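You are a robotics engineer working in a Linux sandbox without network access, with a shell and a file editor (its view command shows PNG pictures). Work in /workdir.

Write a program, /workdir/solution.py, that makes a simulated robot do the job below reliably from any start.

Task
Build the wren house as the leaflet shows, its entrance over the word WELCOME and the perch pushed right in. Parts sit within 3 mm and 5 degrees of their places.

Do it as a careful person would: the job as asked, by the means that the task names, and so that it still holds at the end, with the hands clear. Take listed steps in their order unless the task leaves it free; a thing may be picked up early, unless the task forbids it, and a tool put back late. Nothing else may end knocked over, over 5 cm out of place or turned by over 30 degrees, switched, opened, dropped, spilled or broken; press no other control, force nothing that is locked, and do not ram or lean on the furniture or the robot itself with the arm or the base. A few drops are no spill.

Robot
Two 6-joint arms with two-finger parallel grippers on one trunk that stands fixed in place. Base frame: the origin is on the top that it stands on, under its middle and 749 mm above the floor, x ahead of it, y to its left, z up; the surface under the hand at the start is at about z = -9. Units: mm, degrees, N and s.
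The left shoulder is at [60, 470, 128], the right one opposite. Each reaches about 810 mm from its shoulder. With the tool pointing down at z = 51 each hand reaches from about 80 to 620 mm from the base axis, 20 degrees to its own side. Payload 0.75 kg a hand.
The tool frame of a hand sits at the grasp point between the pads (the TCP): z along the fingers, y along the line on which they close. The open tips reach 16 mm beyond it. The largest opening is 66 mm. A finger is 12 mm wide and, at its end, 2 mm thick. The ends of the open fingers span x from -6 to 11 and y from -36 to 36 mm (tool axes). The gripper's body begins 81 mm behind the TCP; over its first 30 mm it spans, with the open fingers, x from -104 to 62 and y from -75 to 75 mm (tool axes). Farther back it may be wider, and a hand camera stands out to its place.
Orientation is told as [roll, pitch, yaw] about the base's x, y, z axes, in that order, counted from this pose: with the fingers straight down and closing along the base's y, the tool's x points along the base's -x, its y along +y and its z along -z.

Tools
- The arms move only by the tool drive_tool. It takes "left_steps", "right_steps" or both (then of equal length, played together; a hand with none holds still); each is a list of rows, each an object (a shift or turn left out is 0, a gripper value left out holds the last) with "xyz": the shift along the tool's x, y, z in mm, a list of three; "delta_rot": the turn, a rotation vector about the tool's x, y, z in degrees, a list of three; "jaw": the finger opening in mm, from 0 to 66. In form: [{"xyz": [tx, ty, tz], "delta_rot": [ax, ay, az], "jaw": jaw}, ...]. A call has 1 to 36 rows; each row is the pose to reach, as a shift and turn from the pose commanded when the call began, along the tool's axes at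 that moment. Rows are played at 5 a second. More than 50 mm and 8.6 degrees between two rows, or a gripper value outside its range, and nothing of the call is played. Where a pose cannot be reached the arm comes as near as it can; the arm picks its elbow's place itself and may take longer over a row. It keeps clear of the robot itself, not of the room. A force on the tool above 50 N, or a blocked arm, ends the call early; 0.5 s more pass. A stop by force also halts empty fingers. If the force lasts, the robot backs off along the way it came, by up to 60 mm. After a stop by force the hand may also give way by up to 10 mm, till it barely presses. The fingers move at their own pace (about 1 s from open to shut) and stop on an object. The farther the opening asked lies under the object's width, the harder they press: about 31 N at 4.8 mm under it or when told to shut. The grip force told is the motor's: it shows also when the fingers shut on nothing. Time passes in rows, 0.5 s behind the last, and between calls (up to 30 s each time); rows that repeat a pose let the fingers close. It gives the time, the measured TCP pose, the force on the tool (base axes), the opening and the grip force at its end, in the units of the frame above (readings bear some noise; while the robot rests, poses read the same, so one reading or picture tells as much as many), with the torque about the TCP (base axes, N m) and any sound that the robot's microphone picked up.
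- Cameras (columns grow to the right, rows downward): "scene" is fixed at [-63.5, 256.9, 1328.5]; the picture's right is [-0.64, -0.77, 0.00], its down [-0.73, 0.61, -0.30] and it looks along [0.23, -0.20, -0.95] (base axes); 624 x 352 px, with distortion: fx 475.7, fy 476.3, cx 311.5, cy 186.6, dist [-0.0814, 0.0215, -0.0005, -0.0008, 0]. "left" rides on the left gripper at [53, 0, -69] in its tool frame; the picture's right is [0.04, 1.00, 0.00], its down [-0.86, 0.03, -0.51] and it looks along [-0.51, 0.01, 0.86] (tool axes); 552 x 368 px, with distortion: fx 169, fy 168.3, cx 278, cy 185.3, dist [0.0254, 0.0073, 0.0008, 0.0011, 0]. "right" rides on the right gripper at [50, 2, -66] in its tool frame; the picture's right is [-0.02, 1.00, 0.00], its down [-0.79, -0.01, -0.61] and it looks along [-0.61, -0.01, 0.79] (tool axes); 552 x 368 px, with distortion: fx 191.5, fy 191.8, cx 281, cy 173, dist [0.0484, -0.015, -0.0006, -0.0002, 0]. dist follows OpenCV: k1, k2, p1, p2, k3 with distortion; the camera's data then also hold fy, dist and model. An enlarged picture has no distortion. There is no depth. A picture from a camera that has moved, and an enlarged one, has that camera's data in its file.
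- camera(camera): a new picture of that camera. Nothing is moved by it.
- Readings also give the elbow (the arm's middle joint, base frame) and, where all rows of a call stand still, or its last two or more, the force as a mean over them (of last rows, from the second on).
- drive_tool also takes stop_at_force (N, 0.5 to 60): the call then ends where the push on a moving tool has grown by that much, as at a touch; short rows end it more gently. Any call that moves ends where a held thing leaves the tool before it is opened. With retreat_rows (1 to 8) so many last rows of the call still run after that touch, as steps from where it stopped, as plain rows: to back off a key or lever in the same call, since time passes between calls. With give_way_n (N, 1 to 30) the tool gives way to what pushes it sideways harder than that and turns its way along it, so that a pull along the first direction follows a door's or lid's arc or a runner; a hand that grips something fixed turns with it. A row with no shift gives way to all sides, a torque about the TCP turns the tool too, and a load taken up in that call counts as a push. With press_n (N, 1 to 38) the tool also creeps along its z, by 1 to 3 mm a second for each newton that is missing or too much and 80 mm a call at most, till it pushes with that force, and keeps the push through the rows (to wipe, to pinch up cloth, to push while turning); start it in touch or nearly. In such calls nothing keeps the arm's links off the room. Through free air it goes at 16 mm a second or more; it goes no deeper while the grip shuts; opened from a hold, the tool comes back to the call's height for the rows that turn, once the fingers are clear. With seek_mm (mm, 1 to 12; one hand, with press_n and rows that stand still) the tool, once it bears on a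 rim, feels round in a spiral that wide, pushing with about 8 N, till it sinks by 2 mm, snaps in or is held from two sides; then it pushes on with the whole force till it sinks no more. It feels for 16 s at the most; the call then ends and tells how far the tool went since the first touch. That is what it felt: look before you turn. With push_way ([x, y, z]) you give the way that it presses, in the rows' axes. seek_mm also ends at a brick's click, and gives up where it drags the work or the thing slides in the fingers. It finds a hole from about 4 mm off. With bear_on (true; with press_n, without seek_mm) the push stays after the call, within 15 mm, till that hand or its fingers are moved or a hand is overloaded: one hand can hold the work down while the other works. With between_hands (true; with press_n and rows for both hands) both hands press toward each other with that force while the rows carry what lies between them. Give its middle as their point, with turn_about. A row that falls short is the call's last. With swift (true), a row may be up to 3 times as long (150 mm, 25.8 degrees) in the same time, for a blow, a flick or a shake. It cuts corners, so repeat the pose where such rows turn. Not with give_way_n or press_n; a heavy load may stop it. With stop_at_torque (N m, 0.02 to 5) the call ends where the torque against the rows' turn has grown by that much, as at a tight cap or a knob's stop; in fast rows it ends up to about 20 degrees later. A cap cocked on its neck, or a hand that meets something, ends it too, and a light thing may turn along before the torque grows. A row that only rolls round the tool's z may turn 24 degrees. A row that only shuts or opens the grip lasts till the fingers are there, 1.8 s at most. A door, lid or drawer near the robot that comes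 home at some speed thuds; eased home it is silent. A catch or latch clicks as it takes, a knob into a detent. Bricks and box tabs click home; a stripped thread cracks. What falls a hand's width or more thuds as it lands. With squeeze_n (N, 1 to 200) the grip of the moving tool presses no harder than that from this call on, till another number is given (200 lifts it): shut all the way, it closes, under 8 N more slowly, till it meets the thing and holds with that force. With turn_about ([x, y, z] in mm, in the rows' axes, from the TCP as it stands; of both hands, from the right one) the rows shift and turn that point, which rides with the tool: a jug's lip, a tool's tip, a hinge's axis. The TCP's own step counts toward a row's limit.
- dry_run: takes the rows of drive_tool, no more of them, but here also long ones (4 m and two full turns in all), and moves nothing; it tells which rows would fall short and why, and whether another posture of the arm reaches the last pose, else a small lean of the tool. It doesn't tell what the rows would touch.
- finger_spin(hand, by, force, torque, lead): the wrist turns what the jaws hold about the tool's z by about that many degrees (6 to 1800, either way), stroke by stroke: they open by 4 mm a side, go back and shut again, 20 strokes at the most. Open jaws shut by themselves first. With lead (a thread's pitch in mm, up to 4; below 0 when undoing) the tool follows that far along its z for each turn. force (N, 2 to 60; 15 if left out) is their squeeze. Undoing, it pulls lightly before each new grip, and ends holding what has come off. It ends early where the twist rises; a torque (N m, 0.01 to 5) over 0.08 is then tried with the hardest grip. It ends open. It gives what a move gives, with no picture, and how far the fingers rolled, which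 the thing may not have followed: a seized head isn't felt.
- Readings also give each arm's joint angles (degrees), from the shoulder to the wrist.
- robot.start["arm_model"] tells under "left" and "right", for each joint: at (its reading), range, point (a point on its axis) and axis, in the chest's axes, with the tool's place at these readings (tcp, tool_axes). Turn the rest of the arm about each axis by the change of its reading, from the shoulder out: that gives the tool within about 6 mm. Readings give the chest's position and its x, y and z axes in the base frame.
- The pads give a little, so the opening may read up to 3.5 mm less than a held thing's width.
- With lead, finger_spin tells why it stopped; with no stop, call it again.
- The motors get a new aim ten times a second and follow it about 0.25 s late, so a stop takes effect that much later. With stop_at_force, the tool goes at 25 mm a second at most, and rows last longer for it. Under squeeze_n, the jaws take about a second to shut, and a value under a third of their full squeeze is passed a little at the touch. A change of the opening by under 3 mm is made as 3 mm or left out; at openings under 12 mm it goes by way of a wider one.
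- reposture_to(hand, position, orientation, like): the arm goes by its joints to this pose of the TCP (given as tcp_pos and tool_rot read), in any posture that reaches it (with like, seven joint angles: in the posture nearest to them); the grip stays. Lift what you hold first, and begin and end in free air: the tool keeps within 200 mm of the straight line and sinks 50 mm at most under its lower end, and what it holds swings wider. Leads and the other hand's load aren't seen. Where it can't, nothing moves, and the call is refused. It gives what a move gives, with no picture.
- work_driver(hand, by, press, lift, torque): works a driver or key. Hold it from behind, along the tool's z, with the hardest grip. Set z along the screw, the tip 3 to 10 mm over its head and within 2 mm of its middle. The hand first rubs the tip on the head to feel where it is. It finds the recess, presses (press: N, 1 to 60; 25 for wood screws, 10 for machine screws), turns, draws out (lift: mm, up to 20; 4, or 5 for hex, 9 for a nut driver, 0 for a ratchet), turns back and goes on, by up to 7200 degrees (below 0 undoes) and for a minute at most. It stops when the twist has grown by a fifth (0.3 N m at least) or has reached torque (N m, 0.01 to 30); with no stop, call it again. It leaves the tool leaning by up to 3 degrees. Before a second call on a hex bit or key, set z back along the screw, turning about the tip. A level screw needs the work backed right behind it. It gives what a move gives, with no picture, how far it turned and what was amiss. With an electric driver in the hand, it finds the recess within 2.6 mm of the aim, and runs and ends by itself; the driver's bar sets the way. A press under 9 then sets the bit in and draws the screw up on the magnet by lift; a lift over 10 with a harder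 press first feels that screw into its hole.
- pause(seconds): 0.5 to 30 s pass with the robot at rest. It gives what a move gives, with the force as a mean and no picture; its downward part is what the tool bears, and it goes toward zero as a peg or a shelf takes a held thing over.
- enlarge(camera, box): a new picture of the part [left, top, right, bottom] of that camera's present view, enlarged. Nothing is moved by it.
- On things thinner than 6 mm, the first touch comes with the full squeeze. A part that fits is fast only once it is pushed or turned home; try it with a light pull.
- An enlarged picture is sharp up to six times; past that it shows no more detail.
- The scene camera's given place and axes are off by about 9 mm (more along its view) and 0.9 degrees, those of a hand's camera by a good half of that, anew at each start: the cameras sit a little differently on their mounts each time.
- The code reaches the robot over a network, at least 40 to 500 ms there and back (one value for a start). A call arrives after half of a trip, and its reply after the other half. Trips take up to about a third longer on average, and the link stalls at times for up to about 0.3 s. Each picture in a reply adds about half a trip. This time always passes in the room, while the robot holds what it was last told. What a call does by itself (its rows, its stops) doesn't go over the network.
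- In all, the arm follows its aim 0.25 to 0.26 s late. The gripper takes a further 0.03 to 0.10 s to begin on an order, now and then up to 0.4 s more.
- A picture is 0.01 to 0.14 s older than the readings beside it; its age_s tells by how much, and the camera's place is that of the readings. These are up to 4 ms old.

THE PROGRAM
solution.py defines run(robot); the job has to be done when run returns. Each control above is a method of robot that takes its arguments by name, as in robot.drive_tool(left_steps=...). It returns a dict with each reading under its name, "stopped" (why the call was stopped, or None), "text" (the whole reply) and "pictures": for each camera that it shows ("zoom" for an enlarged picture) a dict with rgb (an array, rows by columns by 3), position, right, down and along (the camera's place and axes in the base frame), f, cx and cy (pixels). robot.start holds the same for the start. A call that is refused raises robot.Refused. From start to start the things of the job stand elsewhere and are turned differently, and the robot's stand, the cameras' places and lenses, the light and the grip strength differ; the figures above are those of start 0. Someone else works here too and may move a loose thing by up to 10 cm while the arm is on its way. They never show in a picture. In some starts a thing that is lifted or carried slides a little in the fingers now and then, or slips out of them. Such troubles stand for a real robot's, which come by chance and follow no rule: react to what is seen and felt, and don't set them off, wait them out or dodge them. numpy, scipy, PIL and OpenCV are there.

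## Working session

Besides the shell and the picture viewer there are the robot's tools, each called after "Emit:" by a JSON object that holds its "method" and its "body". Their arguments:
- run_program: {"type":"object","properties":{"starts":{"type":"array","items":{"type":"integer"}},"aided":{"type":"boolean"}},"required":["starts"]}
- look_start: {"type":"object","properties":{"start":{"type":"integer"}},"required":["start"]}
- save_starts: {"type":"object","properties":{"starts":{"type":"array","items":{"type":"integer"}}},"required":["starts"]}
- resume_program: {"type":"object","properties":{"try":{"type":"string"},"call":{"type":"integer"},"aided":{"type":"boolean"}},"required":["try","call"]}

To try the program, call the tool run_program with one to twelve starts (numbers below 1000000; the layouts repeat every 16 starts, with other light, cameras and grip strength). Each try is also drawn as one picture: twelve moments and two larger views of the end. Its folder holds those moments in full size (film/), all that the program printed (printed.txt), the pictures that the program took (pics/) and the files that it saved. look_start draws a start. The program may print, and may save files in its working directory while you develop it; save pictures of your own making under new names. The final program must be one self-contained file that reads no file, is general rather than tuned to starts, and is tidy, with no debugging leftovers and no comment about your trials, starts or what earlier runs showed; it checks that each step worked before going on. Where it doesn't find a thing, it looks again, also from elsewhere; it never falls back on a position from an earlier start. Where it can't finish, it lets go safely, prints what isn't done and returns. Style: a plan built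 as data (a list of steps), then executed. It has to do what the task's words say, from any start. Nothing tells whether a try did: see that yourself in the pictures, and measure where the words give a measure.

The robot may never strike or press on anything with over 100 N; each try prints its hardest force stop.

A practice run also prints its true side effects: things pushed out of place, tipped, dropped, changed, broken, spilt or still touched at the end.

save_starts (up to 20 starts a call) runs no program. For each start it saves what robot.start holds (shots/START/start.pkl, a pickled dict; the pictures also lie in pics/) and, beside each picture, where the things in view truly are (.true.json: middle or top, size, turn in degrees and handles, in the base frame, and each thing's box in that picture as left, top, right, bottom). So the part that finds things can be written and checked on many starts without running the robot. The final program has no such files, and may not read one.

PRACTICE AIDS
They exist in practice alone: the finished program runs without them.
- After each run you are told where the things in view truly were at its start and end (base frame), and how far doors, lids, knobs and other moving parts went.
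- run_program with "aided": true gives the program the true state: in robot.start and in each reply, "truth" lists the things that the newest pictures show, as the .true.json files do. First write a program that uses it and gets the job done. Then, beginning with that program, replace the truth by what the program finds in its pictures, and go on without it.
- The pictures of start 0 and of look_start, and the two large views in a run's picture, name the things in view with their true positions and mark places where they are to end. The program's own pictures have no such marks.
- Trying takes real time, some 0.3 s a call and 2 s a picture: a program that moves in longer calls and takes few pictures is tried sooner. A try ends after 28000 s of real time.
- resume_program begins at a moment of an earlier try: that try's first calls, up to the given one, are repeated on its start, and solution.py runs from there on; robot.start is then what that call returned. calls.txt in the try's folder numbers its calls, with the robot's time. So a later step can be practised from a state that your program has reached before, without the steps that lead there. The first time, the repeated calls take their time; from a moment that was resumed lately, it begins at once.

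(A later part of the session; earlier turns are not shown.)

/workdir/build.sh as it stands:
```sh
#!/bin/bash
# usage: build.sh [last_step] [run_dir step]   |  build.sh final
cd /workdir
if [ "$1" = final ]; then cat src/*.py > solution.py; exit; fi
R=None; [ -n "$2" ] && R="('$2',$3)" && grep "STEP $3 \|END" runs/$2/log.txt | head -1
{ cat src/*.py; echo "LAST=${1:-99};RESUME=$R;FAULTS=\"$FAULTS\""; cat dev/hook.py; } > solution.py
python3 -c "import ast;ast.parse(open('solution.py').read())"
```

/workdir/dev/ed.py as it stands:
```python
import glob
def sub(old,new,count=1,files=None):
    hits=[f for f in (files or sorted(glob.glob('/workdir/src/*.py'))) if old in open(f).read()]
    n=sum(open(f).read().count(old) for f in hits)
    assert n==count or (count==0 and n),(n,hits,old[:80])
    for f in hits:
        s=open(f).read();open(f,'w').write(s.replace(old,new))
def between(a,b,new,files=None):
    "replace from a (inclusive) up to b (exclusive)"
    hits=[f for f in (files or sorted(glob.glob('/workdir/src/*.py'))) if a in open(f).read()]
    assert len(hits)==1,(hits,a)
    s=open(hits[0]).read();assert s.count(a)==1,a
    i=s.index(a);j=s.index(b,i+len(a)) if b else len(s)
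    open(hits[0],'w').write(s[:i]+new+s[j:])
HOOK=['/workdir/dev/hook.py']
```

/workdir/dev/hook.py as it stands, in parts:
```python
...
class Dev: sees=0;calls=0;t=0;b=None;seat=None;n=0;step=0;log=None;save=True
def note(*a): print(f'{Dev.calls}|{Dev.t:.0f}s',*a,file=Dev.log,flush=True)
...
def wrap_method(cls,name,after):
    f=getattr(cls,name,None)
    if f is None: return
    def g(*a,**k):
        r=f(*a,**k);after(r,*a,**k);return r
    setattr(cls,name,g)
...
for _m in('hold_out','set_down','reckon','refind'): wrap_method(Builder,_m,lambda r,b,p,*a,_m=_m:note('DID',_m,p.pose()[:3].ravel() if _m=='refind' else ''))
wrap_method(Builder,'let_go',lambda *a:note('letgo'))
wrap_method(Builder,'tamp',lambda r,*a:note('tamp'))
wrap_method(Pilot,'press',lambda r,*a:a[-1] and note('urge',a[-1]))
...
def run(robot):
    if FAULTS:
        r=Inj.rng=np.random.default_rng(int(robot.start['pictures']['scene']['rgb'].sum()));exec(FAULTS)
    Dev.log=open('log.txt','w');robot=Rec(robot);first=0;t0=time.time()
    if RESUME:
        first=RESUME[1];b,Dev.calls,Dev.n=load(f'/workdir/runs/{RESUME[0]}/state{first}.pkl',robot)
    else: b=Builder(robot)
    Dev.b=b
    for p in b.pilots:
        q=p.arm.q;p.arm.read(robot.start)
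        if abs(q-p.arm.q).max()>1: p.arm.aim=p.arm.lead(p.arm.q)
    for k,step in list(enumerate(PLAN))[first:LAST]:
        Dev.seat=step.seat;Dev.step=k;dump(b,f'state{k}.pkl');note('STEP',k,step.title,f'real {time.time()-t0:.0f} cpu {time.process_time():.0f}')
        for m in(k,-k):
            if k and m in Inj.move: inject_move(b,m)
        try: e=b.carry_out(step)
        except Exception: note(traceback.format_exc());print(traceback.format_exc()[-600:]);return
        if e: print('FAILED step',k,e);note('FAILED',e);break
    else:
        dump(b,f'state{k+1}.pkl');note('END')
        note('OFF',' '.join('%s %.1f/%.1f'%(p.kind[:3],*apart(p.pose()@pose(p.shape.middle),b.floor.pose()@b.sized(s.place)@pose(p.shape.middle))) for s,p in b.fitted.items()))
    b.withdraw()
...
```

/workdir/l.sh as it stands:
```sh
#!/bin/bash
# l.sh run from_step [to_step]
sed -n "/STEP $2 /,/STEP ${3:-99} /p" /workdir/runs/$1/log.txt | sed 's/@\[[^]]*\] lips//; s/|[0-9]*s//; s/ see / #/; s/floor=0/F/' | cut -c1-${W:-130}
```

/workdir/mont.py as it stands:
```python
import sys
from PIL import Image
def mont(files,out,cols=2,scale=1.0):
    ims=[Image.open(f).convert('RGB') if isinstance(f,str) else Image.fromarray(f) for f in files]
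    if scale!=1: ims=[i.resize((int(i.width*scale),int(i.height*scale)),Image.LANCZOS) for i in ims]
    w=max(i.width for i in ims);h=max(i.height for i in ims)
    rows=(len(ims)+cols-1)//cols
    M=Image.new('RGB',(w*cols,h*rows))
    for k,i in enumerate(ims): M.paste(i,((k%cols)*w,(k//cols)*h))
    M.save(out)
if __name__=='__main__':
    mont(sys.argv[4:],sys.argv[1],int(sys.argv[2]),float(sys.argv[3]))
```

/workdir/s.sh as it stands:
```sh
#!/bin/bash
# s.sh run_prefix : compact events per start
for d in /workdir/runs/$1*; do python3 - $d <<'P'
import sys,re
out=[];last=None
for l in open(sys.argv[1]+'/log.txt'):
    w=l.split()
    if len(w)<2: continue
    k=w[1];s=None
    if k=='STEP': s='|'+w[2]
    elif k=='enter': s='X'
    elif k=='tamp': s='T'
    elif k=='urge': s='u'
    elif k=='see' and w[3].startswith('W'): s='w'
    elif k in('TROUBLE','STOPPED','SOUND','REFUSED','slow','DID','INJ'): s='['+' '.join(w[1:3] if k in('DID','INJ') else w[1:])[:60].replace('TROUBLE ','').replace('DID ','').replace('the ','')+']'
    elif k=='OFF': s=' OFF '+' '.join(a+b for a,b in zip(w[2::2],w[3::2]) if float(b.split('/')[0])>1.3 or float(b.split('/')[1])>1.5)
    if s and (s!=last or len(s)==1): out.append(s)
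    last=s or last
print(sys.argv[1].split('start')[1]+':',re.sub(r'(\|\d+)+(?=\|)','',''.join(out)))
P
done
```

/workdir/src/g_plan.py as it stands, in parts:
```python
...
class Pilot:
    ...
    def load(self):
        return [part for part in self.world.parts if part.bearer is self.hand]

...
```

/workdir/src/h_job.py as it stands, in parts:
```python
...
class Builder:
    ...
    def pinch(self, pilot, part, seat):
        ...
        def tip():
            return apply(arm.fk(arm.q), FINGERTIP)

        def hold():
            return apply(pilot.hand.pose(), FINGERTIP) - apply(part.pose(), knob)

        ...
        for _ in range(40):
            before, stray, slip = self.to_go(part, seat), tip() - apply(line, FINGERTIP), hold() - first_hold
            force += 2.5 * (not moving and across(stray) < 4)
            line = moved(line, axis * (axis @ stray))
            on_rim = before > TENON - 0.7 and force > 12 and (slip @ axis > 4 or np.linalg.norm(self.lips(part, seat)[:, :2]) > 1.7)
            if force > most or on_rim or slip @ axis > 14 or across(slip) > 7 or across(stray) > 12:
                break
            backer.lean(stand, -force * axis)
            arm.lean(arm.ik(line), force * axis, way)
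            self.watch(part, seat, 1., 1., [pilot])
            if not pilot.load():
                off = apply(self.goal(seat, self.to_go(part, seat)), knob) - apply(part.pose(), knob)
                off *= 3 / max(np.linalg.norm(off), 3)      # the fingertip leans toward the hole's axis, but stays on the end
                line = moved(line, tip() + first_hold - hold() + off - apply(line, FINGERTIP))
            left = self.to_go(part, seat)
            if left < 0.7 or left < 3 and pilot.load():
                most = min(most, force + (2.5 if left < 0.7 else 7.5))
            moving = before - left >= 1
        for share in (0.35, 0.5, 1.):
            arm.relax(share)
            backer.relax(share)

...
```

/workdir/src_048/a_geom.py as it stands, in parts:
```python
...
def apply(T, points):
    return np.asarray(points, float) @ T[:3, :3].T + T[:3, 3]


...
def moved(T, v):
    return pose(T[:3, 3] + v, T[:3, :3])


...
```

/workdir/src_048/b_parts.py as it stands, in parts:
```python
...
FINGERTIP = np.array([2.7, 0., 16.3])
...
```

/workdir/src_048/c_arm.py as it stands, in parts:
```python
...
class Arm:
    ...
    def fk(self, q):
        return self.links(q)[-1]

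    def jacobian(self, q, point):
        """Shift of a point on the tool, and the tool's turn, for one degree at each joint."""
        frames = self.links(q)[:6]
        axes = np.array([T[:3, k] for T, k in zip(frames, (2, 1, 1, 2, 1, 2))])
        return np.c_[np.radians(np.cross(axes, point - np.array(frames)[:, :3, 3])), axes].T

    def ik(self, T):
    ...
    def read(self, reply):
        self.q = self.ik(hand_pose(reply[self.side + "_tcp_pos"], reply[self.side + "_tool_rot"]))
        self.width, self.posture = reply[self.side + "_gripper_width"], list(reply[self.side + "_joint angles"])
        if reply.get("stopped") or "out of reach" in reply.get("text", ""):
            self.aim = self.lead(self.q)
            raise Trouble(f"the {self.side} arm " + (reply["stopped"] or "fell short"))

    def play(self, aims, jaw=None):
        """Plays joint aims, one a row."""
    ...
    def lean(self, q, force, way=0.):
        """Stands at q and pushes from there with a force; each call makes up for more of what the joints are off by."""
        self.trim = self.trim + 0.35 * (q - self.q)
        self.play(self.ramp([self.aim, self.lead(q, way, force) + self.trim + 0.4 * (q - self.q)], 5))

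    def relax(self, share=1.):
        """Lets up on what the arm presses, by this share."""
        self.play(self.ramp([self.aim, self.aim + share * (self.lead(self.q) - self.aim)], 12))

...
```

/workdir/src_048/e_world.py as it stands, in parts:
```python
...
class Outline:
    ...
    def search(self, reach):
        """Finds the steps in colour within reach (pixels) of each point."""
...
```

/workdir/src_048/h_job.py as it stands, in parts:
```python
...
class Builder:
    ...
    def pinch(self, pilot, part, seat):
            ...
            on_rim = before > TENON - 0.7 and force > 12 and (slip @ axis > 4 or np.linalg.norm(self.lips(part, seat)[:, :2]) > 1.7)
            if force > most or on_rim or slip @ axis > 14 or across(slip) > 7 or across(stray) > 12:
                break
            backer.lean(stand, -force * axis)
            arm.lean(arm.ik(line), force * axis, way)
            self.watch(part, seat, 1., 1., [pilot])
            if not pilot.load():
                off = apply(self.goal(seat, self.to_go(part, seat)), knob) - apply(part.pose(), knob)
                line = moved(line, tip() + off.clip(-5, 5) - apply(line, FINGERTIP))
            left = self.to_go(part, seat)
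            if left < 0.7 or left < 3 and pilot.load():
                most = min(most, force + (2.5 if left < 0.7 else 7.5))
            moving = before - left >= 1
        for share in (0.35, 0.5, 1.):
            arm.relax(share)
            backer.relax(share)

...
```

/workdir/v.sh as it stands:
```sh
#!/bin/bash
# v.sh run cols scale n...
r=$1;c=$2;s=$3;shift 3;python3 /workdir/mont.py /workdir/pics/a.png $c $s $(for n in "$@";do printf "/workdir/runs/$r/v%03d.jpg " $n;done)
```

```bash
cd /workdir && ./s.sh 049 | cut -c1-900;  W=150 ./l.sh 049_start212 14 | grep -v "lean l" | sed 's/ trim.* F/ F/; s/ d\[.*//' | sed -n 8,100p
```

```text
212: |14wwwwwwTwwTwT[perch won't go home][reckon]wwwwwwwwwww[perch doesn't show where it should]w[perch fell][right hand finds no place to look from][perch is lost][right hand finds no place to look from][perch is lost][right hand finds no place to look from][a place is out of left hand's reach][perch is lost][right hand finds no place to look from][perch is lost][right hand finds no place to look from][perch is lost][right hand finds no place to look from][perch is lost][right hand finds no place to look from][perch is lost]
1112 #219 F.85 @[254.3 4.3 11.3 -0.3]
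1116 #220 F.85 perch=0.84  [-1. 1.3 33.1] ang [0.2 0.8 0.4]
1119 #221 F.88 perch=0.88  [0.2 1.3 23.5] ang [-0. 0.3 0.1]
1125 #222 WF.78 perch=0.86  [0.2 1. 23.2] ang [-0.9 0.2 -0. ]
1133 #223 F.79 perch=0.82  [-0.3 -0.3 17.4] ang [-0.3 -0.2 -0.2]
1137 #224 F.79 perch=0.81  [0.5 0.1 13.2] ang [-0.5 0.2 -0.1]
1139  lean r 4 off [-0.2  1.  -0.1 -0.1 -0.  -0.1] F [-4. -8.  2.]
1140 #225 F.80 perch=0.82  [0.6 -0.4 13.7] ang [-0.5 0.3 -0.2]
1142  lean r 6 off [-0.3  0.7 -0.1 -0.2  0.  -0.1] F [ -8. -13.   2.]
1143 #226 F.81 perch=0.81  [0.5 -0.2 13.7] ang [-0.7 0.3 -0.1]
1145  lean r 9 off [ 0.1  0.7 -0.4  0.1 -0.2  0.1] F [ -7. -17.   2.]
1146 #227 F.80 perch=0.82  [0.4 0. 13.5] ang [-0.3 0.1 -0.4]
1148  lean r 12 off [ 0.1  1.  -0.5 -0.2 -0.1 -0. ] F [ -9. -20.   1.]
1149 #228 F.82 perch=0.79  [0.5 -0.3 13.1] ang [-0.2 0.1 -0.2]
1151  lean r 14 off [ 0.5  1.8 -0.1 -0.  -0.2  0.2] F [ -8. -20.   2.]
1152 #229 F.83 perch=0.81  [0.4 -0.2 12.7] ang [-0.8 -0.2 -0.4]
1154  lean r 16 off [ 0.3  2.9  1.2  0.  -0.1  0.1] F [ -5. -20.   2.]
1155 #230 F.82 perch=0.80  [0.4 -0.3 12.3] ang [-2.2 -0.1 -0.3]
1157  lean r 19 off [ 0.1  5.3  1.5 -0.  -0.3 -0.2] F [ -6. -21.   2.]
1158 #231 F.81 perch=0.81  [0.3 0. 12. ] ang [-3.2 -0. -0.4]
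1160  lean r 22 off [-1.1  8.   2.1  0.7 -0.5 -0.1] F [ -5. -20.   2.]
1161 #232 WF.83 perch=0.81  [0.2 0.4 11.7] ang [-6.2 -2.6 -0.7]
1172 #233 F.77 perch=0.82  [-0. 0.3 10.7] ang [-5.9 -3.6 -0. ]
1177 #234 F.82 perch=0.82  [0.1 0.2 11. ] ang [-5.6 -3.5 0. ]
1177 letgo
1185 grip 0.0
1188 #235 F.80 perch=0.92  [0.1 0.1 10.9] ang [-5.5 -4. 0. ]
1192 #236 F.81 perch=0.91  [0. 0.3 10.7] ang [-5.6 -4.2 0. ]
1199  lean r 4 off [ 0.9  0.  -0.5  0.  -0.2 -0.1] F [-5. -9.  3.]
1200 #237 F.81 perch=0.89  [-0.1 0.4 10.7] ang [-6. -4.5 0. ]
1202  lean r 7 off [ 4.   1.8  0.8  0.4 -0.2 -0.6] F [ 1. -8.  4.]
1203 #238 F.83 perch=0.87  [-0.2 0.3 10.7] ang [-6. -5.7 0. ]
1205  lean r 7 off [ 2.8  0.5  0.3  0.2  0.1 -0.7] F [ -2. -10.   4.]
1206 #239 F.83 perch=0.90  [-0.3 0.4 10.7] ang [-6.2 -6.5 0. ]
1208  lean r 9 off [ 1.   0.4 -0.3 -0.2  0.3 -0.5] F [ -4. -15.   1.]
1209 #240 F.84 perch=0.93  [-0.3 0.4 10.8] ang [-6.4 -6.9 0. ]
1211  lean r 12 off [ 1.8  0.1  0.3 -0.4 -0.1 -0.2] F [ -5. -17.   2.]
1212 #241 F.81 perch=0.90  [-0.4 0.4 10.6] ang [-6.4 -7.5 0. ]
1214  lean r 14 off [-10.4  13.4   5.9   1.1   0.1   1.3] F [-4. -5.  2.]
1215 #242 WWF.95 perch=0.79  [-0.3 0.1 11. ] ang [-8.1 -8.9 0. ]
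1225 #243 F.78 perch=0.81  [-0.9 0.7 9.5] ang [-4.9 -5.1 0. ]
1230 #244 F.86 perch=0.94  [-0.6 0.4 9.8] ang [-4.7 -4.7 -0. ]
1230 tamp
1237 grip 0.0
1240 #245 F.80 perch=0.90  [-0.6 0.3 9.9] ang [-4.8 -4.8 0. ]
1244 #246 F.81 perch=0.93  [-0.7 0.5 9.8] ang [-5. -5. -0.]
1250  lean r 4 off [ 1.   0.6 -0.7 -0.1  0.  -0.2] F [ -5. -10.   4.]
1251 #247 F.79 perch=0.91  [-0.7 0.5 9.7] ang [-5.4 -5.2 -0. ]
1253  lean r 7 off [ 4.9  1.8  1.4  0.2 -0.5 -0.7] F [-0. -8.  4.]
1254 #248 F.81 perch=0.92  [-0.9 0.6 9.5] ang [-5.4 -7.4 0. ]
1256  lean r 9 off [ 2.6 -0.  -0.2 -0.3 -0.1 -0.5] F [ -5. -16.   2.]
1257 #249 F.81 perch=0.93  [-1. 0.8 9.6] ang [-6. -8.2 0. ]
1259  lean r 12 off [ 0.6  0.2 -0.6 -0.1  0.   0.1] F [ -5. -18.   3.]
1260 #250 F.78 perch=0.83  [-1. 0.8 9.6] ang [-6.2 -8.9 0. ]
1262  lean r 14 off [-8.3 12.   5.1  1.   0.2  0.9] F [-2. -3.  0.]
1263 #251 WWF.90 perch=0.73  [-0.7 0.8 9.6] ang [-8.6 -6.8 -0. ]
1273 #252 WF.80 perch=0.80  [-1.1 1. 8.5] ang [-7. -5.6 -0. ]
1278 #253 F.89 perch=0.88  [-0.5 0.5 9.2] ang [-6.6 -5.1 0. ]
1278 tamp
1285 grip 0.0
1288 #254 F.82 perch=0.83  [-0.6 0.5 9.1] ang [-6.6 -5.2 0. ]
1292 #255 F.83 perch=0.93  [-0.7 0.6 9. ] ang [-6.8 -5.3 0. ]
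1298  lean r 4 off [ 0.1  0.5 -0.7 -0.1  0.  -0.2] F [ -6. -11.   4.]
1299 #256 F.81 perch=0.91  [-0.8 0.8 8.9] ang [-7.6 -5.7 -0. ]
1301  lean r 6 off [ 3.4  1.4 -0.3 -0.1 -0.1 -0.5] F [ -3. -11.   5.]
1302 #257 F.84 perch=0.91  [-0.9 0.8 8.9] ang [-7.5 -6.9 -0. ]
1304  lean r 9 off [ 3.3  0.1 -0.2  0.1 -0.3 -0.4] F [ -2. -14.   2.]
1305 #258 F.83 perch=0.93  [-1. 0.8 9.1] ang [-7.3 -8.4 0. ]
1307  lean r 11 off [ 2.7  0.1  0.2  0.  -0.  -0.7] F [ -5. -17.   2.]
1308 #259 F.82 perch=0.89  [-1. 0.8 9. ] ang [-7.1 -9. -0. ]
1310  lean r 14 off [-5.3 10.7  6.1  0.9 -0.2  0.8] F [-5. -6.  1.]
1311 #260 WF.93 perch=0.86  [-0.7 0.8 9.9] ang [-10.1 -6.2 -0. ]
1321 #261 F.80 perch=0.82  [-0.7 0.8 8.2] ang [-5.7 -2.9 -0. ]
1326 #262 F.87 perch=0.93  [-0.3 0.5 8.9] ang [-5.3 -2.6 -0. ]
1326 tamp
1326 TROUBLE the perch won't go home
1334 #263 F.83 perch=0.78  [0.1 0.6 7.2] ang [-1.7 0.9 0. ]
1334 DID reckon 
1346 grip 0.0
1349 #264 WWF.83 perch=0.89  [-0.2 0.4 9.3] ang [-6.4 -3.3 0. ]
1353 #265 F.83 perch=0.93  [-0.3 0.4 9.3] ang [-6.7 -3.5 0. ]
1358  lean r 4 off [ 1.3  1.1  0.9 -0.   0.  -0.1] F [-6. -9.  2.]
1359 #266 F.83 perch=0.90  [-0.3 0.4 9.2] ang [-7.2 -3.7 0. ]
1361  lean r 6 off [ 2.3  1.9 -0.7  0.  -0.2 -0.2] F [-2. -9.  5.]
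1362 #267 F.85 perch=0.91  [-0.5 0.5 9.2] ang [-7. -4.1 0. ]
1364  lean r 9 off [ 2.4  0.4 -0.8 -0.1 -0.1 -0.6] F [ -4. -16.   4.]
1365 #268 F.84 perch=0.93  [-0.7 0.4 9.1] ang [-6. -6.4 0. ]
1367  lean r 11 off [ 1.1  0.4 -0.8 -0.2 -0.1 -0.1] F [ -7. -19.   2.]
1368 #269 F.84 perch=0.88  [-0.8 0.4 8.5] ang [-5.2 -7.8 0. ]
1370  lean r 14 off [ 1.9  1.6  0.5 -0.1 -0.  -0.4] F [ -7. -20.   2.]
1371 #270 F.83 perch=0.89  [-0.9 0.6 6.7] ang [-6. -8.1 0. ]
1373  lean r 14 off [ 0.8  4.6  3.   0.6 -0.2  0.3] F [ -5. -15.   6.]
1374 #271 F.83 perch=0.87  [-0.8 0.6 6.4] ang [-5.8 -8.4 0. ]
```

```bash
cd /workdir && sed -n '/see 271/,/see 296/p' runs/049_start212/log.txt | sed 's/ trim.* F/ F/; s/ d\[.*//; s/|[0-9]*s//' | cut -c1-150 | head -60; ./v.sh 049_start212 2 0.6 269 271 272 273 274 275
```

```text
1374 see 271 floor=0.83 perch=0.87 @[201.9 -5.3 11.7 -9. ] lips [-0.8 0.6 6.4] ang [-5.8 -8.4 0. ]
1375  lean l 14 off [-4.5 -2.9  1.7 -0.2  0.2 -0.7] F [ 0. 14.  0.]
1376  lean r 14 off [ 2.1  3.3 -0.4  0.1 -0.4 -0.5] F [  3. -17.   5.]
1377 see 272 Wfloor=0.87 perch=0.86 @[195.5 -0.8 11.6 -8.5] lips [-0.8 0.3 6.7] ang [-3.6 -10.1 0. ]
1378  lean l 14 off [ 1.2  0.1  0.4  0.  -0.8 -0.4] F [ 3. 13.  2.]
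1379  lean r 14 off [-2.4  2.5 -0.7 -0.1 -0.  -0.1] F [ -3. -20.   3.]
1380 see 273 floor=0.88 perch=0.85 @[186.9 2.2 11.6 -9.1] lips [-0.7 -0. 6.6] ang [-2.1 -10.2 0. ]
1381  lean l 14 off [ 3.9  1.2  0.6 -0.1 -1.1 -0.3] F [ 4. 17.  4.]
1382  lean r 14 off [-1.6  2.4 -3.  -0.3  0.1 -0.4] F [  6. -16.   2.]
1383 see 274 floor=0.88 perch=0.82 @[179.6 4.5 11.7 -9.4] lips [-0.6 -0.4 6.7] ang [0.1 -10.8 -0. ]
1384  lean l 14 off [ 5.6  2.   0.7 -0.1 -1.2 -0.1] F [ 8. 16.  3.]
1385  lean r 14 off [-7.2  2.9 -1.8 -0.4  0.1  0.4] F [  6. -15.   2.]
1386 see 275 Wfloor=0.87 perch=0.83 @[171.5 7.9 11.9 -12.7] lips [-0.1 -0.9 6.4] ang [2.6 -9. -0. ]
1387  lean l 14 off [ 5.9  3.  -0.3 -0.  -1.1  0.1] F [ 7. 19.  5.]
1388  lean r 14 off [-20.4   6.9  -0.5   0.1   0.2   1.8] F [ 2. -8. -0.]
1389 see 276 Wfloor=0.92 perch=0.89 @[158.3 13.5 11.9 -22. ] lips [0.2 -1.3 6.2] ang [4.1 -8.2 0. ]
1390  lean l 14 off [ 5.4  2.7 -0.4  0.2  0.4  1.3] F [ 5. 18. -1.]
1391  lean r 14 off [-18.4   6.7   0.1  -0.1  -0.   -0.1] F [ 4. -3. -1.]
1392 see 277 Wfloor=0.95 perch=0.88 @[144.5 16.9 11.9 -30.5] lips [0.4 -1.4 6.1] ang [4.2 -7.7 0. ]
1393  lean l 14 off [-0.5 -1.5  0.9 -0.2  0.4  0.4] F [ 4. 14.  2.]
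1394  lean r 14 off [-2.7  1.8  0.  -0.3  0.2 -2.9] F [  6. -10.  -1.]
1395 see 278 Wfloor=0.92 perch=0.87 @[145.1 14.4 12. -31.9] lips [1.6 -1.7 6.3] ang [2.5 4.1 -0. ]
1396  lean l 16 off [-2.4 -2.7  1.8 -0.3  0.4 -0.1] F [ 3. 13.  1.]
1397  lean r 16 off [ 3.  -0.6 -1.3 -0.9  0.7 -2.7] F [  4. -20.  -0.]
1398 see 279 floor=0.92 perch=0.83 @[145.1 14.4 12. -32.1] lips [1.9 -2. 6.2] ang [3.9 5.1 -0. ]
1399  lean l 19 off [-2.9 -2.4  1.4 -0.2  0.3 -0.2] F [ 2. 13. -3.]
1400  lean r 19 off [ 2.8 -0.1 -0.2 -0.4  0.4 -1.9] F [  4. -23.   0.]
1401 see 280 Wfloor=0.91 perch=0.83 @[144.9 14.8 13.3 -31.9] lips [2. -2. 6.2] ang [4.1 5.4 -0. ]
1402  lean l 21 off [-2.4 -2.6  2.3 -0.5 -0.  -0.3] F [ 2. 16.  1.]
1403  lean r 21 off [ 3.8 -0.6 -1.3 -0.4  0.3 -1.7] F [  6. -23.  -4.]
1404 see 281 floor=0.91 perch=0.83 @[145.1 14.8 13.3 -31.9] lips [2. -2. 6.1] ang [4.3 5.5 -0. ]
1405  lean l 24 off [-2.6 -2.6  2.2 -0.5 -0.1 -0.5] F [ 6. 16.  1.]
1406  lean r 24 off [ 3.3  0.1 -0.5 -0.4  0.1 -1.2] F [  6. -29.  -2.]
1407 see 282 Wfloor=0.92 perch=0.88 @[145.1 15.2 14.2 -31.7] lips [2. -1.9 6.1] ang [4.1 5.4 -0. ]
1408  lean l 26 off [-2.1 -2.3  1.7 -0.   0.  -0.5] F [ 5. 17. -2.]
1409  lean r 26 off [ 3.8  1.9  0.6 -0.  -0.7 -0.5] F [  8. -25.  -1.]
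1410 see 283 Wfloor=0.90 perch=0.83 @[144.8 15.1 16. -31.7] lips [2. -1.9 6.1] ang [4.2 5.5 -0. ]
1411  lean l 26 off [-1.4 -2.7  2.3 -0.2  0.1 -0.3] F [ 5. 19.  2.]
1412  lean r 26 off [ 4.1  0.5  0.3 -0.2 -0.4 -0.4] F [  7. -29.  -2.]
1413 see 284 Wfloor=0.89 perch=0.84 @[144.9 15.3 17.5 -31.9] lips [1.9 -1.8 6. ] ang [4.2 5.5 0. ]
1414  lean l 26 off [-1.1 -2.9  2.4 -0.3 -0.2 -0.5] F [ 7. 16.  3.]
1415  lean r 26 off [-7.6 13.2 13.   1.8  0.4  0.5] F [ 5. -4. -2.]
1416 see 285 WWfloor=0.14 perch=0.07 @[144.8 13.2 17.1 -31.2] lips [2. -1.9 7.7] ang [4.2 5.5 -0. ]
1416 TROUBLE the perch doesn't show where it should
1426 see 286 WWfloor=0.12 perch=0.16 @[143.2 9.2 17.4 -31.3] lips [-0.2 -0.1 5.5] ang [1.4 -1.3 0. ]
1426 TROUBLE the perch fell
1430 TROUBLE the right hand finds no place to look from
1438 TROUBLE the right hand finds no place to look from
1516 TROUBLE the perch is lost
1518 TROUBLE the right hand finds no place to look from
1526 TROUBLE the right hand finds no place to look from
1604 TROUBLE the perch is lost
1606 TROUBLE the right hand finds no place to look from
1614 TROUBLE the right hand finds no place to look from
1648 TROUBLE a place is out of the left hand's reach
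1688 TROUBLE the perch is lost
1690 TROUBLE the right hand finds no place to look from
1698 TROUBLE the right hand finds no place to look from
1776 TROUBLE the perch is lost
1778 TROUBLE the right hand finds no place to look from
```

View /workdir/pics/a.png

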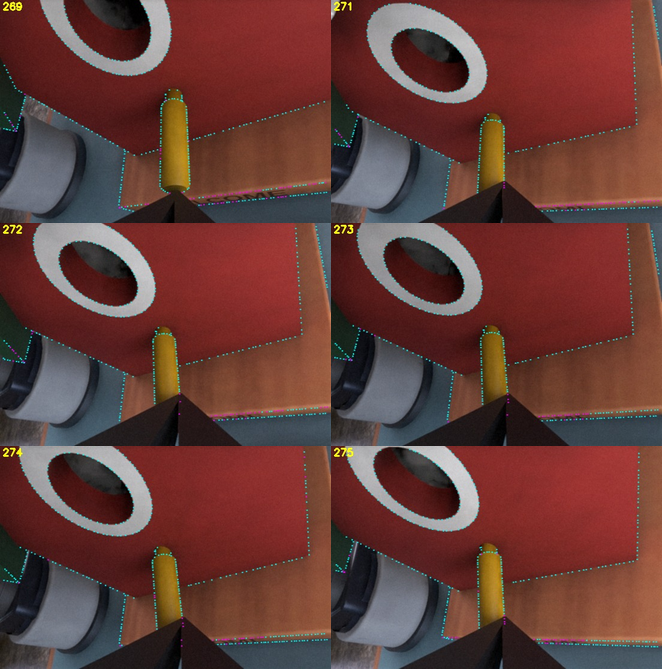

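```bash
cd /workdir && cat > dev/perchstat.py <<'E'
import re,glob,sys
for pre in sys.argv[1:]:
  for d in sorted(glob.glob('/workdir/runs/'+pre+'*')):
    t=open(d+'/log.txt').read();m=re.search(r'STEP 14 .*?letgo',t,re.S)
    if not m: continue
    rows=re.findall(r'lean r (\d+) off.*?\n(?:.*wring.*\n)?.*?lips \[\S+ \S+ (\S+?) ?\] ang \[(\S+) (\S+) .*? d\[(\S+) \S+ (\S+) ',m.group(0))
    if not rows: continue
    R=[[float(x) for x in r] for r in rows]
    f=lambda z:next(('%2d'%r[0] for r in R if r[1]<z),'--')
    slip=((R[-1][4]-R[0][4])**2+(R[-1][5]-R[0][5])**2)**.5
    print(d[-3:],f(10),f(5),f(1.5),'end %.1f F%d slip %.0f ang %.0f,%.0f T%d'%(R[-1][1],R[-1][0],slip,R[-1][2],R[-1][3],t[t.index('STEP 14'):].count('tamp')),end=' | ')
  print()
E
python3 dev/perchstat.py 041 042 045 048 | fold -w 220
```

```text
145 12 14 14 end -0.6 F16 slip 2 ang 2,2 T0 | 147 16 16 16 end -0.4 F19 slip 0 ang 4,2 T0 | 148 11 11 14 end 1.3 F29 slip 0 ang -0,0 T1 | 149  6  6  6 end -0.4 F9 slip 1 ang 3,3 T0 | 151  9  9  9 end 0.9 F12 slip 0 ang 0
,1 T0 | 152 14 16 16 end -0.6 F19 slip 3 ang 2,0 T0 | 154  6  6  6 end -0.2 F9 slip 1 ang 3,3 T0 | 156  4  4  4 end -0.0 F6 slip 0 ang 6,3 T0 | 158  4  4  4 end -0.4 F6 slip 1 ang 6,2 T0 | 160 14 14 14 end -0.4 F16 slip 
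0 ang 4,2 T0 | 162 16 16 16 end -0.4 F19 slip 1 ang 3,2 T0 | 166 16 16 16 end 0.5 F29 slip 5 ang -1,1 T0 | 
169 12 12 12 end 1.5 F24 slip 17 ang -1,0 T0 | 171  9  9  9 end -0.4 F11 slip 1 ang 3,2 T0 | 175  7  7  7 end -0.1 F9 slip 1 ang 4,3 T0 | 177 16 19 19 end -0.6 F22 slip 2 ang 3,1 T0 | 178  9  9  9 end -0.3 F12 slip 1 ang
 5,3 T0 | 179  4  4  4 end -0.3 F6 slip 1 ang 1,1 T0 | 181 12 14 14 end -0.4 F16 slip 1 ang 4,0 T0 | 183 19 19 19 end 0.4 F22 slip 0 ang 0,0 T1 | 184  4  4  4 end -0.7 F6 slip 2 ang 4,2 T0 | 188  4  4  4 end -0.4 F7 slip
 1 ang 4,3 T0 | 190  6  6  6 end 0.2 F9 slip 1 ang 6,4 T0 | 
173 19 19 19 end -0.4 F24 slip 3 ang 4,2 T0 | 200  6  6  6 end -0.7 F9 slip 2 ang 4,3 T0 | 202 12 14 14 end -0.4 F16 slip 0 ang 4,3 T0 | 203  9  9  9 end -0.7 F12 slip 1 ang 6,3 T0 | 204  7  9  9 end -0.2 F11 slip 2 ang 
7,5 T0 | 205 14 14 14 end -0.6 F16 slip 2 ang 1,0 T0 | 206  9  9  9 end 0.0 F12 slip 1 ang 6,5 T0 | 207  6  9  9 end -0.5 F12 slip 1 ang 4,3 T0 | 208  9  9  9 end -0.1 F12 slip 1 ang 7,6 T0 | 209  7  7  7 end -0.6 F9 sli
p 2 ang 2,1 T0 | 
201 14 16 16 end 0.6 F19 slip 8 ang -1,-0 T0 | 210  9  9  9 end -0.3 F12 slip 1 ang 5,3 T0 | 212 -- -- -- end 11.5 F22 slip 20 ang -10,-6 T19 | 213  4  4  4 end -0.4 F6 slip 0 ang 3,2 T0 | 214  4  4  4 end 1.7 F11 slip 0
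 ang -0,1 T0 | 215  9  9 -- end 2.1 F16 slip 0 ang 0,1 T0 | 216  4  4  4 end -0.5 F6 slip 1 ang 3,2 T0 | 218 16 16 16 end -0.6 F19 slip 2 ang 2,1 T0 | 219  9 12 12 end -0.3 F14 slip 1 ang 4,3 T0 | 221 16 16 16 end 0.4 F1
9 slip 1 ang -1,0 T0 | 223 16 16 16 end -0.1 F19 slip 1 ang 7,4 T0 | 
```

```bash
cd /workdir/dev && python3 - <<'E'
from ed import *
sub('''                off *= 3 / max(np.linalg.norm(off), 3)      # the fingertip leans toward the hole's axis, but stays on the end
                line = moved(line, tip() + first_hold - hold() + off - apply(line, FINGERTIP))
''','''                line = moved(line, tip() + off.clip(-5, 5) - apply(line, FINGERTIP))
''')
sub('''    def relax(self, share=1.):
''','''    def wring(self, spin):
        """Turns the tool to and fro about its fingertips, while it goes on pushing."""
        swing = np.linalg.solve(self.jacobian(self.q, apply(self.fk(self.q), FINGERTIP)), np.r_[0, 0, 0, spin])
        self.play([self.aim + swing * np.sin(phase) for phase in np.linspace(0, 2 * np.pi, 17)[1:]])

    def relax(self, share=1.):
''')
sub('''            arm.lean(arm.ik(line), force * axis, way)
''','''            arm.lean(arm.ik(line), force * axis, way)
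            if pilot.load() and force > 8 and before > 3:
                arm.wring(8 * axis)
''')
sub("""wrap_method(Builder,'let_go',lambda *a:note('letgo'))
""","""wrap_method(Builder,'let_go',lambda *a:(note('letgo'),'STOPGO' in FAULTS and 1/0))
wrap_method(Arm,'wring',lambda r,a,s:note(' wring F',np.round(Dev.last[a.side+'_force'])))
""",files=HOOK)
E
cd ..; FAULTS="STOPGO=1" ./build.sh 99 048_start212 14
```

```text
1095|1340s STEP 14 perch, pushed right in real 2243 cpu 192
```

Emit:
{"method": "resume_program", "body": {"try": "048_start212", "call": 1095}}

```text
start 212: the program crashed; ended at 1341 s after 0 calls; force stops 0; side effects: none; picture: runs/050_start212/film.png
truly, at the start (base frame, mm): wren house floor middle [405.0, 14.0, 7.0], turned -97.0 degrees; entrance gable middle [428.0, 275.0, 57.0], turned 83.0 degrees; plain gable middle [488.0, 268.0, 57.0], turned -97.0 degrees; side board middle [370.0, 343.0, 18.0], turned 83.0 degrees; side board middle [391.0, 270.0, 18.0], turned 93.0 degrees; side board middle [314.0, 349.0, 18.0], turned -97.0 degrees; side board middle [300.0, 230.0, 18.0], turned -97.0 degrees; roof slat middle [390.0, -182.0, 11.0], turned 85.0 degrees; roof slat middle [397.0, -238.0, 11.0], turned 83.0 degrees; roof slat middle [390.0, -297.0, 11.0], turned 83.0 degrees; roof slat middle [366.0, -364.0, 11.0], turned 75.0 degrees; ridge beam middle [228.0, -222.0, 19.0], turned 86.0 degrees; chimney pot middle [268.0, -261.0, 16.0], turned -17.0 degrees; perch middle [237.0, -335.0, 5.0], turned -97.0 degrees; roof rack middle [333.0, -260.0, -1.0], turned -97.0 degrees; wall rack middle [396.0, 279.0, 1.0], turned -97.0 degrees
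truly, at the end (base frame, mm): wren house floor middle [259.0, 2.0, 7.0], turned 0.0 degrees; entrance gable middle [258.0, -36.0, 66.0], turned -1.0 degrees; plain gable middle [259.0, 69.0, 66.0], turned 179.0 degrees; side board middle [208.0, 17.0, 28.0], turned -91.0 degrees; roof slat middle [286.0, 16.0, 115.0], turned 179.0 degrees; roof slat middle [231.0, 17.0, 115.0], turned -1.0 degrees; roof slat middle [200.0, 17.0, 93.0], turned -1.0 degrees; roof slat middle [318.0, 16.0, 93.0], turned -1.0 degrees; ridge beam middle [259.0, 17.0, 129.0], turned -91.0 degrees; chimney pot middle [259.0, 17.0, 154.0], turned 74.0 degrees; perch middle [237.0, -335.0, 5.0], turned -97.0 degrees; wall rack middle [396.0, 279.0, 1.0], turned -97.0 degrees; roof rack middle [333.0, -260.0, -1.0], turned -97.0 degrees; wren house leaflet middle [627.0, -20.0, 125.0], turned -97.0 degrees
Traceback (most recent call last):
  File "solution.py", line 2367, in run
    r=Inj.rng=np.random.default_rng(int(robot.start['pictures']['scene']['rgb'].sum()));exec(FAULTS)
                                        ~~~~~~~~~~~~~~~~~~~~~~~^^^^^^^^^
KeyError: 'scene'
```

```bash
cd /workdir && sed -i "s/    if FAULTS:$/    if FAULTS and not RESUME:/" dev/hook.py && FAULTS="STOPGO=1" ./build.sh 99 048_start212 14
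```

```text
1095|1340s STEP 14 perch, pushed right in real 2243 cpu 192
```

Emit:
{"method": "resume_program", "body": {"try": "048_start212", "call": 1095}}

```text
start 212: the program ran to its end; ended at 1505 s after 106 calls; force stops 0; side effects: the hand isn't clear of wren perch; picture: runs/051_start212/film.png
truly, at the start (base frame, mm): wren house floor middle [405.0, 14.0, 7.0], turned -97.0 degrees; entrance gable middle [428.0, 275.0, 57.0], turned 83.0 degrees; plain gable middle [488.0, 268.0, 57.0], turned -97.0 degrees; side board middle [370.0, 343.0, 18.0], turned 83.0 degrees; side board middle [391.0, 270.0, 18.0], turned 93.0 degrees; side board middle [314.0, 349.0, 18.0], turned -97.0 degrees; side board middle [300.0, 230.0, 18.0], turned -97.0 degrees; roof slat middle [390.0, -182.0, 11.0], turned 85.0 degrees; roof slat middle [397.0, -238.0, 11.0], turned 83.0 degrees; roof slat middle [390.0, -297.0, 11.0], turned 83.0 degrees; roof slat middle [366.0, -364.0, 11.0], turned 75.0 degrees; ridge beam middle [228.0, -222.0, 19.0], turned 86.0 degrees; chimney pot middle [268.0, -261.0, 16.0], turned -17.0 degrees; perch middle [237.0, -335.0, 5.0], turned -97.0 degrees; roof rack middle [333.0, -260.0, -1.0], turned -97.0 degrees; wall rack middle [396.0, 279.0, 1.0], turned -97.0 degrees
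truly, at the end (base frame, mm): wren house floor middle [259.0, 4.0, 7.0], turned -1.0 degrees; entrance gable middle [258.0, -34.0, 66.0], turned -1.0 degrees; plain gable middle [260.0, 71.0, 66.0], turned 179.0 degrees; roof slat middle [286.0, 18.0, 115.0], turned 179.0 degrees; roof slat middle [231.0, 19.0, 115.0], turned -1.0 degrees; roof slat middle [200.0, 19.0, 93.0], turned -1.0 degrees; roof slat middle [317.0, 17.0, 93.0], turned -1.0 degrees; ridge beam middle [259.0, 19.0, 129.0], turned -91.0 degrees; chimney pot middle [259.0, 19.0, 154.0], turned 73.0 degrees; perch middle [257.0, -54.0, 46.0], turned -1.0 degrees; roof rack middle [333.0, -260.0, -1.0], turned -97.0 degrees; wren house leaflet middle [627.0, -20.0, 125.0], turned -97.0 degrees; wall rack middle [396.0, 279.0, 1.0], turned -97.0 degrees
y", line 2242, in carry_out
    return getattr(self, step.action)(step.seat)
           ~~~~~~~~~~~~~~~~~~~~~~~~~~^^^^^^^^^^^
  File "solution.py", line 2155, in fit
    self.let_go(pilot, part, seat)
    ~~~~~~~~~~~^^^^^^^^^^^^^^^^^^^
  File "solution.py", line 2303, in g
    r=f(*a,**k);after(r,*a,**k);return r
                ~~~~~^^^^^^^^^^
  File "solution.py", line 2331, in <lambda>
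    wrap_method(Builder,'let_go',lambda *a:(note('letgo'),'STOPGO' in FAULTS and 1/0))
                                                                                 ~^~
ZeroDivisionError: division by zero
```

```bash
cd /workdir; sed -n '/see 222/,$p' runs/051_start212/log.txt | grep -v "lean l" | sed 's/ trim.* F/ F/; s/|[0-9]*s//' | cut -c1-170 | head -40
```

```text
1125 see 222 floor=0.74 perch=0.79 @[254.2 3.1 11.7 -0.4] lips [0.1 0.8 22.8] ang [0.2 -0.5 0.4] d[-0. -0.1 0.5 0.6 -0.5 0.8]
1133 see 223 floor=0.74 perch=0.76 @[254.1 3.2 11.7 -0.4] lips [0.6 0.1 17.4] ang [-0.4 -0.4 -0.1] d[0. -0.1 0.3 0.5 -0.3 0.7]
1139 see 224 floor=0.75 perch=0.78 @[254.1 3.1 11.7 -0.4] lips [-0. 0. 17.6] ang [-0.3 -0.6 -0.1] d[0.1 -0.1 0.2 0.5 -0.3 0.7]
1143 see 225 floor=0.73 perch=0.82 @[254.2 4.3 11.7 -0.4] lips [0.5 -0.4 13.2] ang [-0.5 -0.5 -0.1] d[0.5 -0. -0.4 0.4 -0.2 0.6]
1145  lean r 4 off [ 0.7  1.7 -0.3 -0.  -0.3 -0.1] F [-2. -6.  3.]
1146 see 226 floor=0.92 perch=0.79 @[255.2 5.6 11.7 -0.7] lips [0.5 -0.5 12.9] ang [-0.3 -0.9 -0.4] d[0.6 0.1 -0.7 0.4 -0.3 0.5]
1148  lean r 6 off [-0.2  0.4 -0.6 -0.1 -0.1  0.1] F [ -6. -13.   2.]
1149 see 227 floor=0.89 perch=0.78 @[254.9 6.3 11.7 -1.1] lips [0.4 -0.5 13.1] ang [-0.4 -1.3 -0.2] d[0.7 0.1 -0.9 0.4 -0.3 0.5]
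1151  lean r 9 off [-0.1  0.2 -0.6 -0.1 -0.1 -0. ] F [ -7. -17.   3.]
1152  wring F [ -8. -12.  -0.]
1153 see 228 Wfloor=0.75 perch=0.81 @[252.6 6.3 12.9 -0.2] lips [-0.2 -1. 11.7] ang [5.4 2.3 0.3] d[1.3 -0. -1.8 0.7 -6.2 1. ]
1155  lean r 9 off [-1.2  1.6 -1.3 -0.4  0.1  0.4] F [-11. -18.   1.]
1156  wring F [ -8. -12.  -1.]
1157 see 229 WWfloor=0.91 perch=0.66 @[256.8 8.1 13.5 -0.4] lips [0.4 -1. 11.4] ang [5.7 3.2 -0.5] d[2.4 0. -2.8 0.7 -7.3 1.1]
1159  lean r 11 off [ 0.8 -0.7 -1.2 -0.4  0.3 -0.3] F [ -9. -21.   0.]
1160  wring F [ -8. -18.   0.]
1161 see 230 floor=0.83 perch=0.70 @[255.2 7.6 13.5 -0.5] lips [0.8 -1.3 9.7] ang [7.3 4.2 -0.6] d[3.6 0.1 -3.8 0.7 -9.4 0.9]
1163  lean r 11 off [ 0.1  0.  -2.1 -0.5  0.4  0.2] F [-10. -21.  -1.]
1164  wring F [ -9. -18.  -1.]
1165 see 231 floor=0.88 perch=0.79 @[256.7 6.7 13.3 -0.4] lips [0.4 -0.5 6.9] ang [4.5 2.3 -0.3] d[5.2 0.1 -4.3 0.7 -5.8 1. ]
1167  lean r 11 off [ 0.7 -0.1 -2.1 -0.2  0.2  0.1] F [-10. -21.  -0.]
1168  wring F [ -8. -15.  -0.]
1169 see 232 floor=0.76 perch=0.84 @[254. 6. 13.2 -0.8] lips [-0.1 0.2 3.9] ang [1.7 0.6 -0.3] d[6.5 0.1 -5. 0.7 -2.7 1. ]
1171  lean r 11 off [ 0.2  1.7 -0.5 -0.1  0.2  0. ] F [ -8. -19.   1.]
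1172  wring F [ -8. -15.  -1.]
1173 see 233 floor=0.79 perch=0.84 @[254.9 6.4 13.2 -0.6] lips [-0.2 0.3 1.5] ang [0.5 -0.3 -0.4] d[7.5 0.1 -5.8 0.6 -1.2 0.8]
1175  lean r 11 off [ 0.3  1.  -0.4 -0.2  0.2  0. ] F [-10. -21.   0.]
1176 see 234 floor=0.84 perch=0.86 @[255.4 7.7 13.1 -0.3] lips [-0.1 0. 1.4] ang [0.4 -0.3 0.2] d[7.6 0.1 -5.8 0.2 -1.1 0.3]
1178  lean r 14 off [ 1.8  1.   0.6 -0.2  0.2 -0. ] F [ -7. -21.   4.]
1179 see 235 floor=0.89 perch=0.85 @[256. 7.9 13. -0.1] lips [-0. 0.1 0.8] ang [-1.5 -1.5 -0.1] d[8. 0.1 -6.1 0.1 1.4 0.1]
1181  lean r 16 off [ 2.3  1.4  0.4  0.  -0.1 -0.1] F [ -7. -22.   2.]
1182 see 236 floor=0.89 perch=0.87 @[256.6 8.2 12.9 -0.1] lips [-0. 0.2 0.4] ang [-1.5 -1.2 -0.3] d[8.8 0.1 -6.4 0.3 1.4 0.4]
1184  lean r 19 off [ 0.2  4.3  0.8  0.1 -0.2 -0.3] F [ -6. -21.  -0.]
1185 see 237 Wfloor=0.88 perch=0.85 @[254.6 6.6 12.9 -0.7] lips [0.2 -0.1 1. ] ang [-1.7 -0.9 -0.4] d[14.9 0.2 -9.7 0.7 1.3 1. ]
1196 see 238 floor=0.76 perch=0.82 @[253.9 5.1 12.3 -0.9] lips [-0.2 0.1 -0.6] ang [-0.9 -1.2 0. ] d[0.2 -0.3 3. -0.9 -1.2 0. ]
1201 see 239 floor=0.87 perch=0.91 @[253.8 5.8 12.1 -0.8] lips [-0.1 -0. -0.8] ang [-0.7 -0.9 0. ] d[0. -0.4 2.6 -0.7 -0.9 0. ]
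1201 letgo
1201 Traceback (most recent call last):
  File "solution.py", line 2380, in run
    try: e=b.carry_out(step)
```

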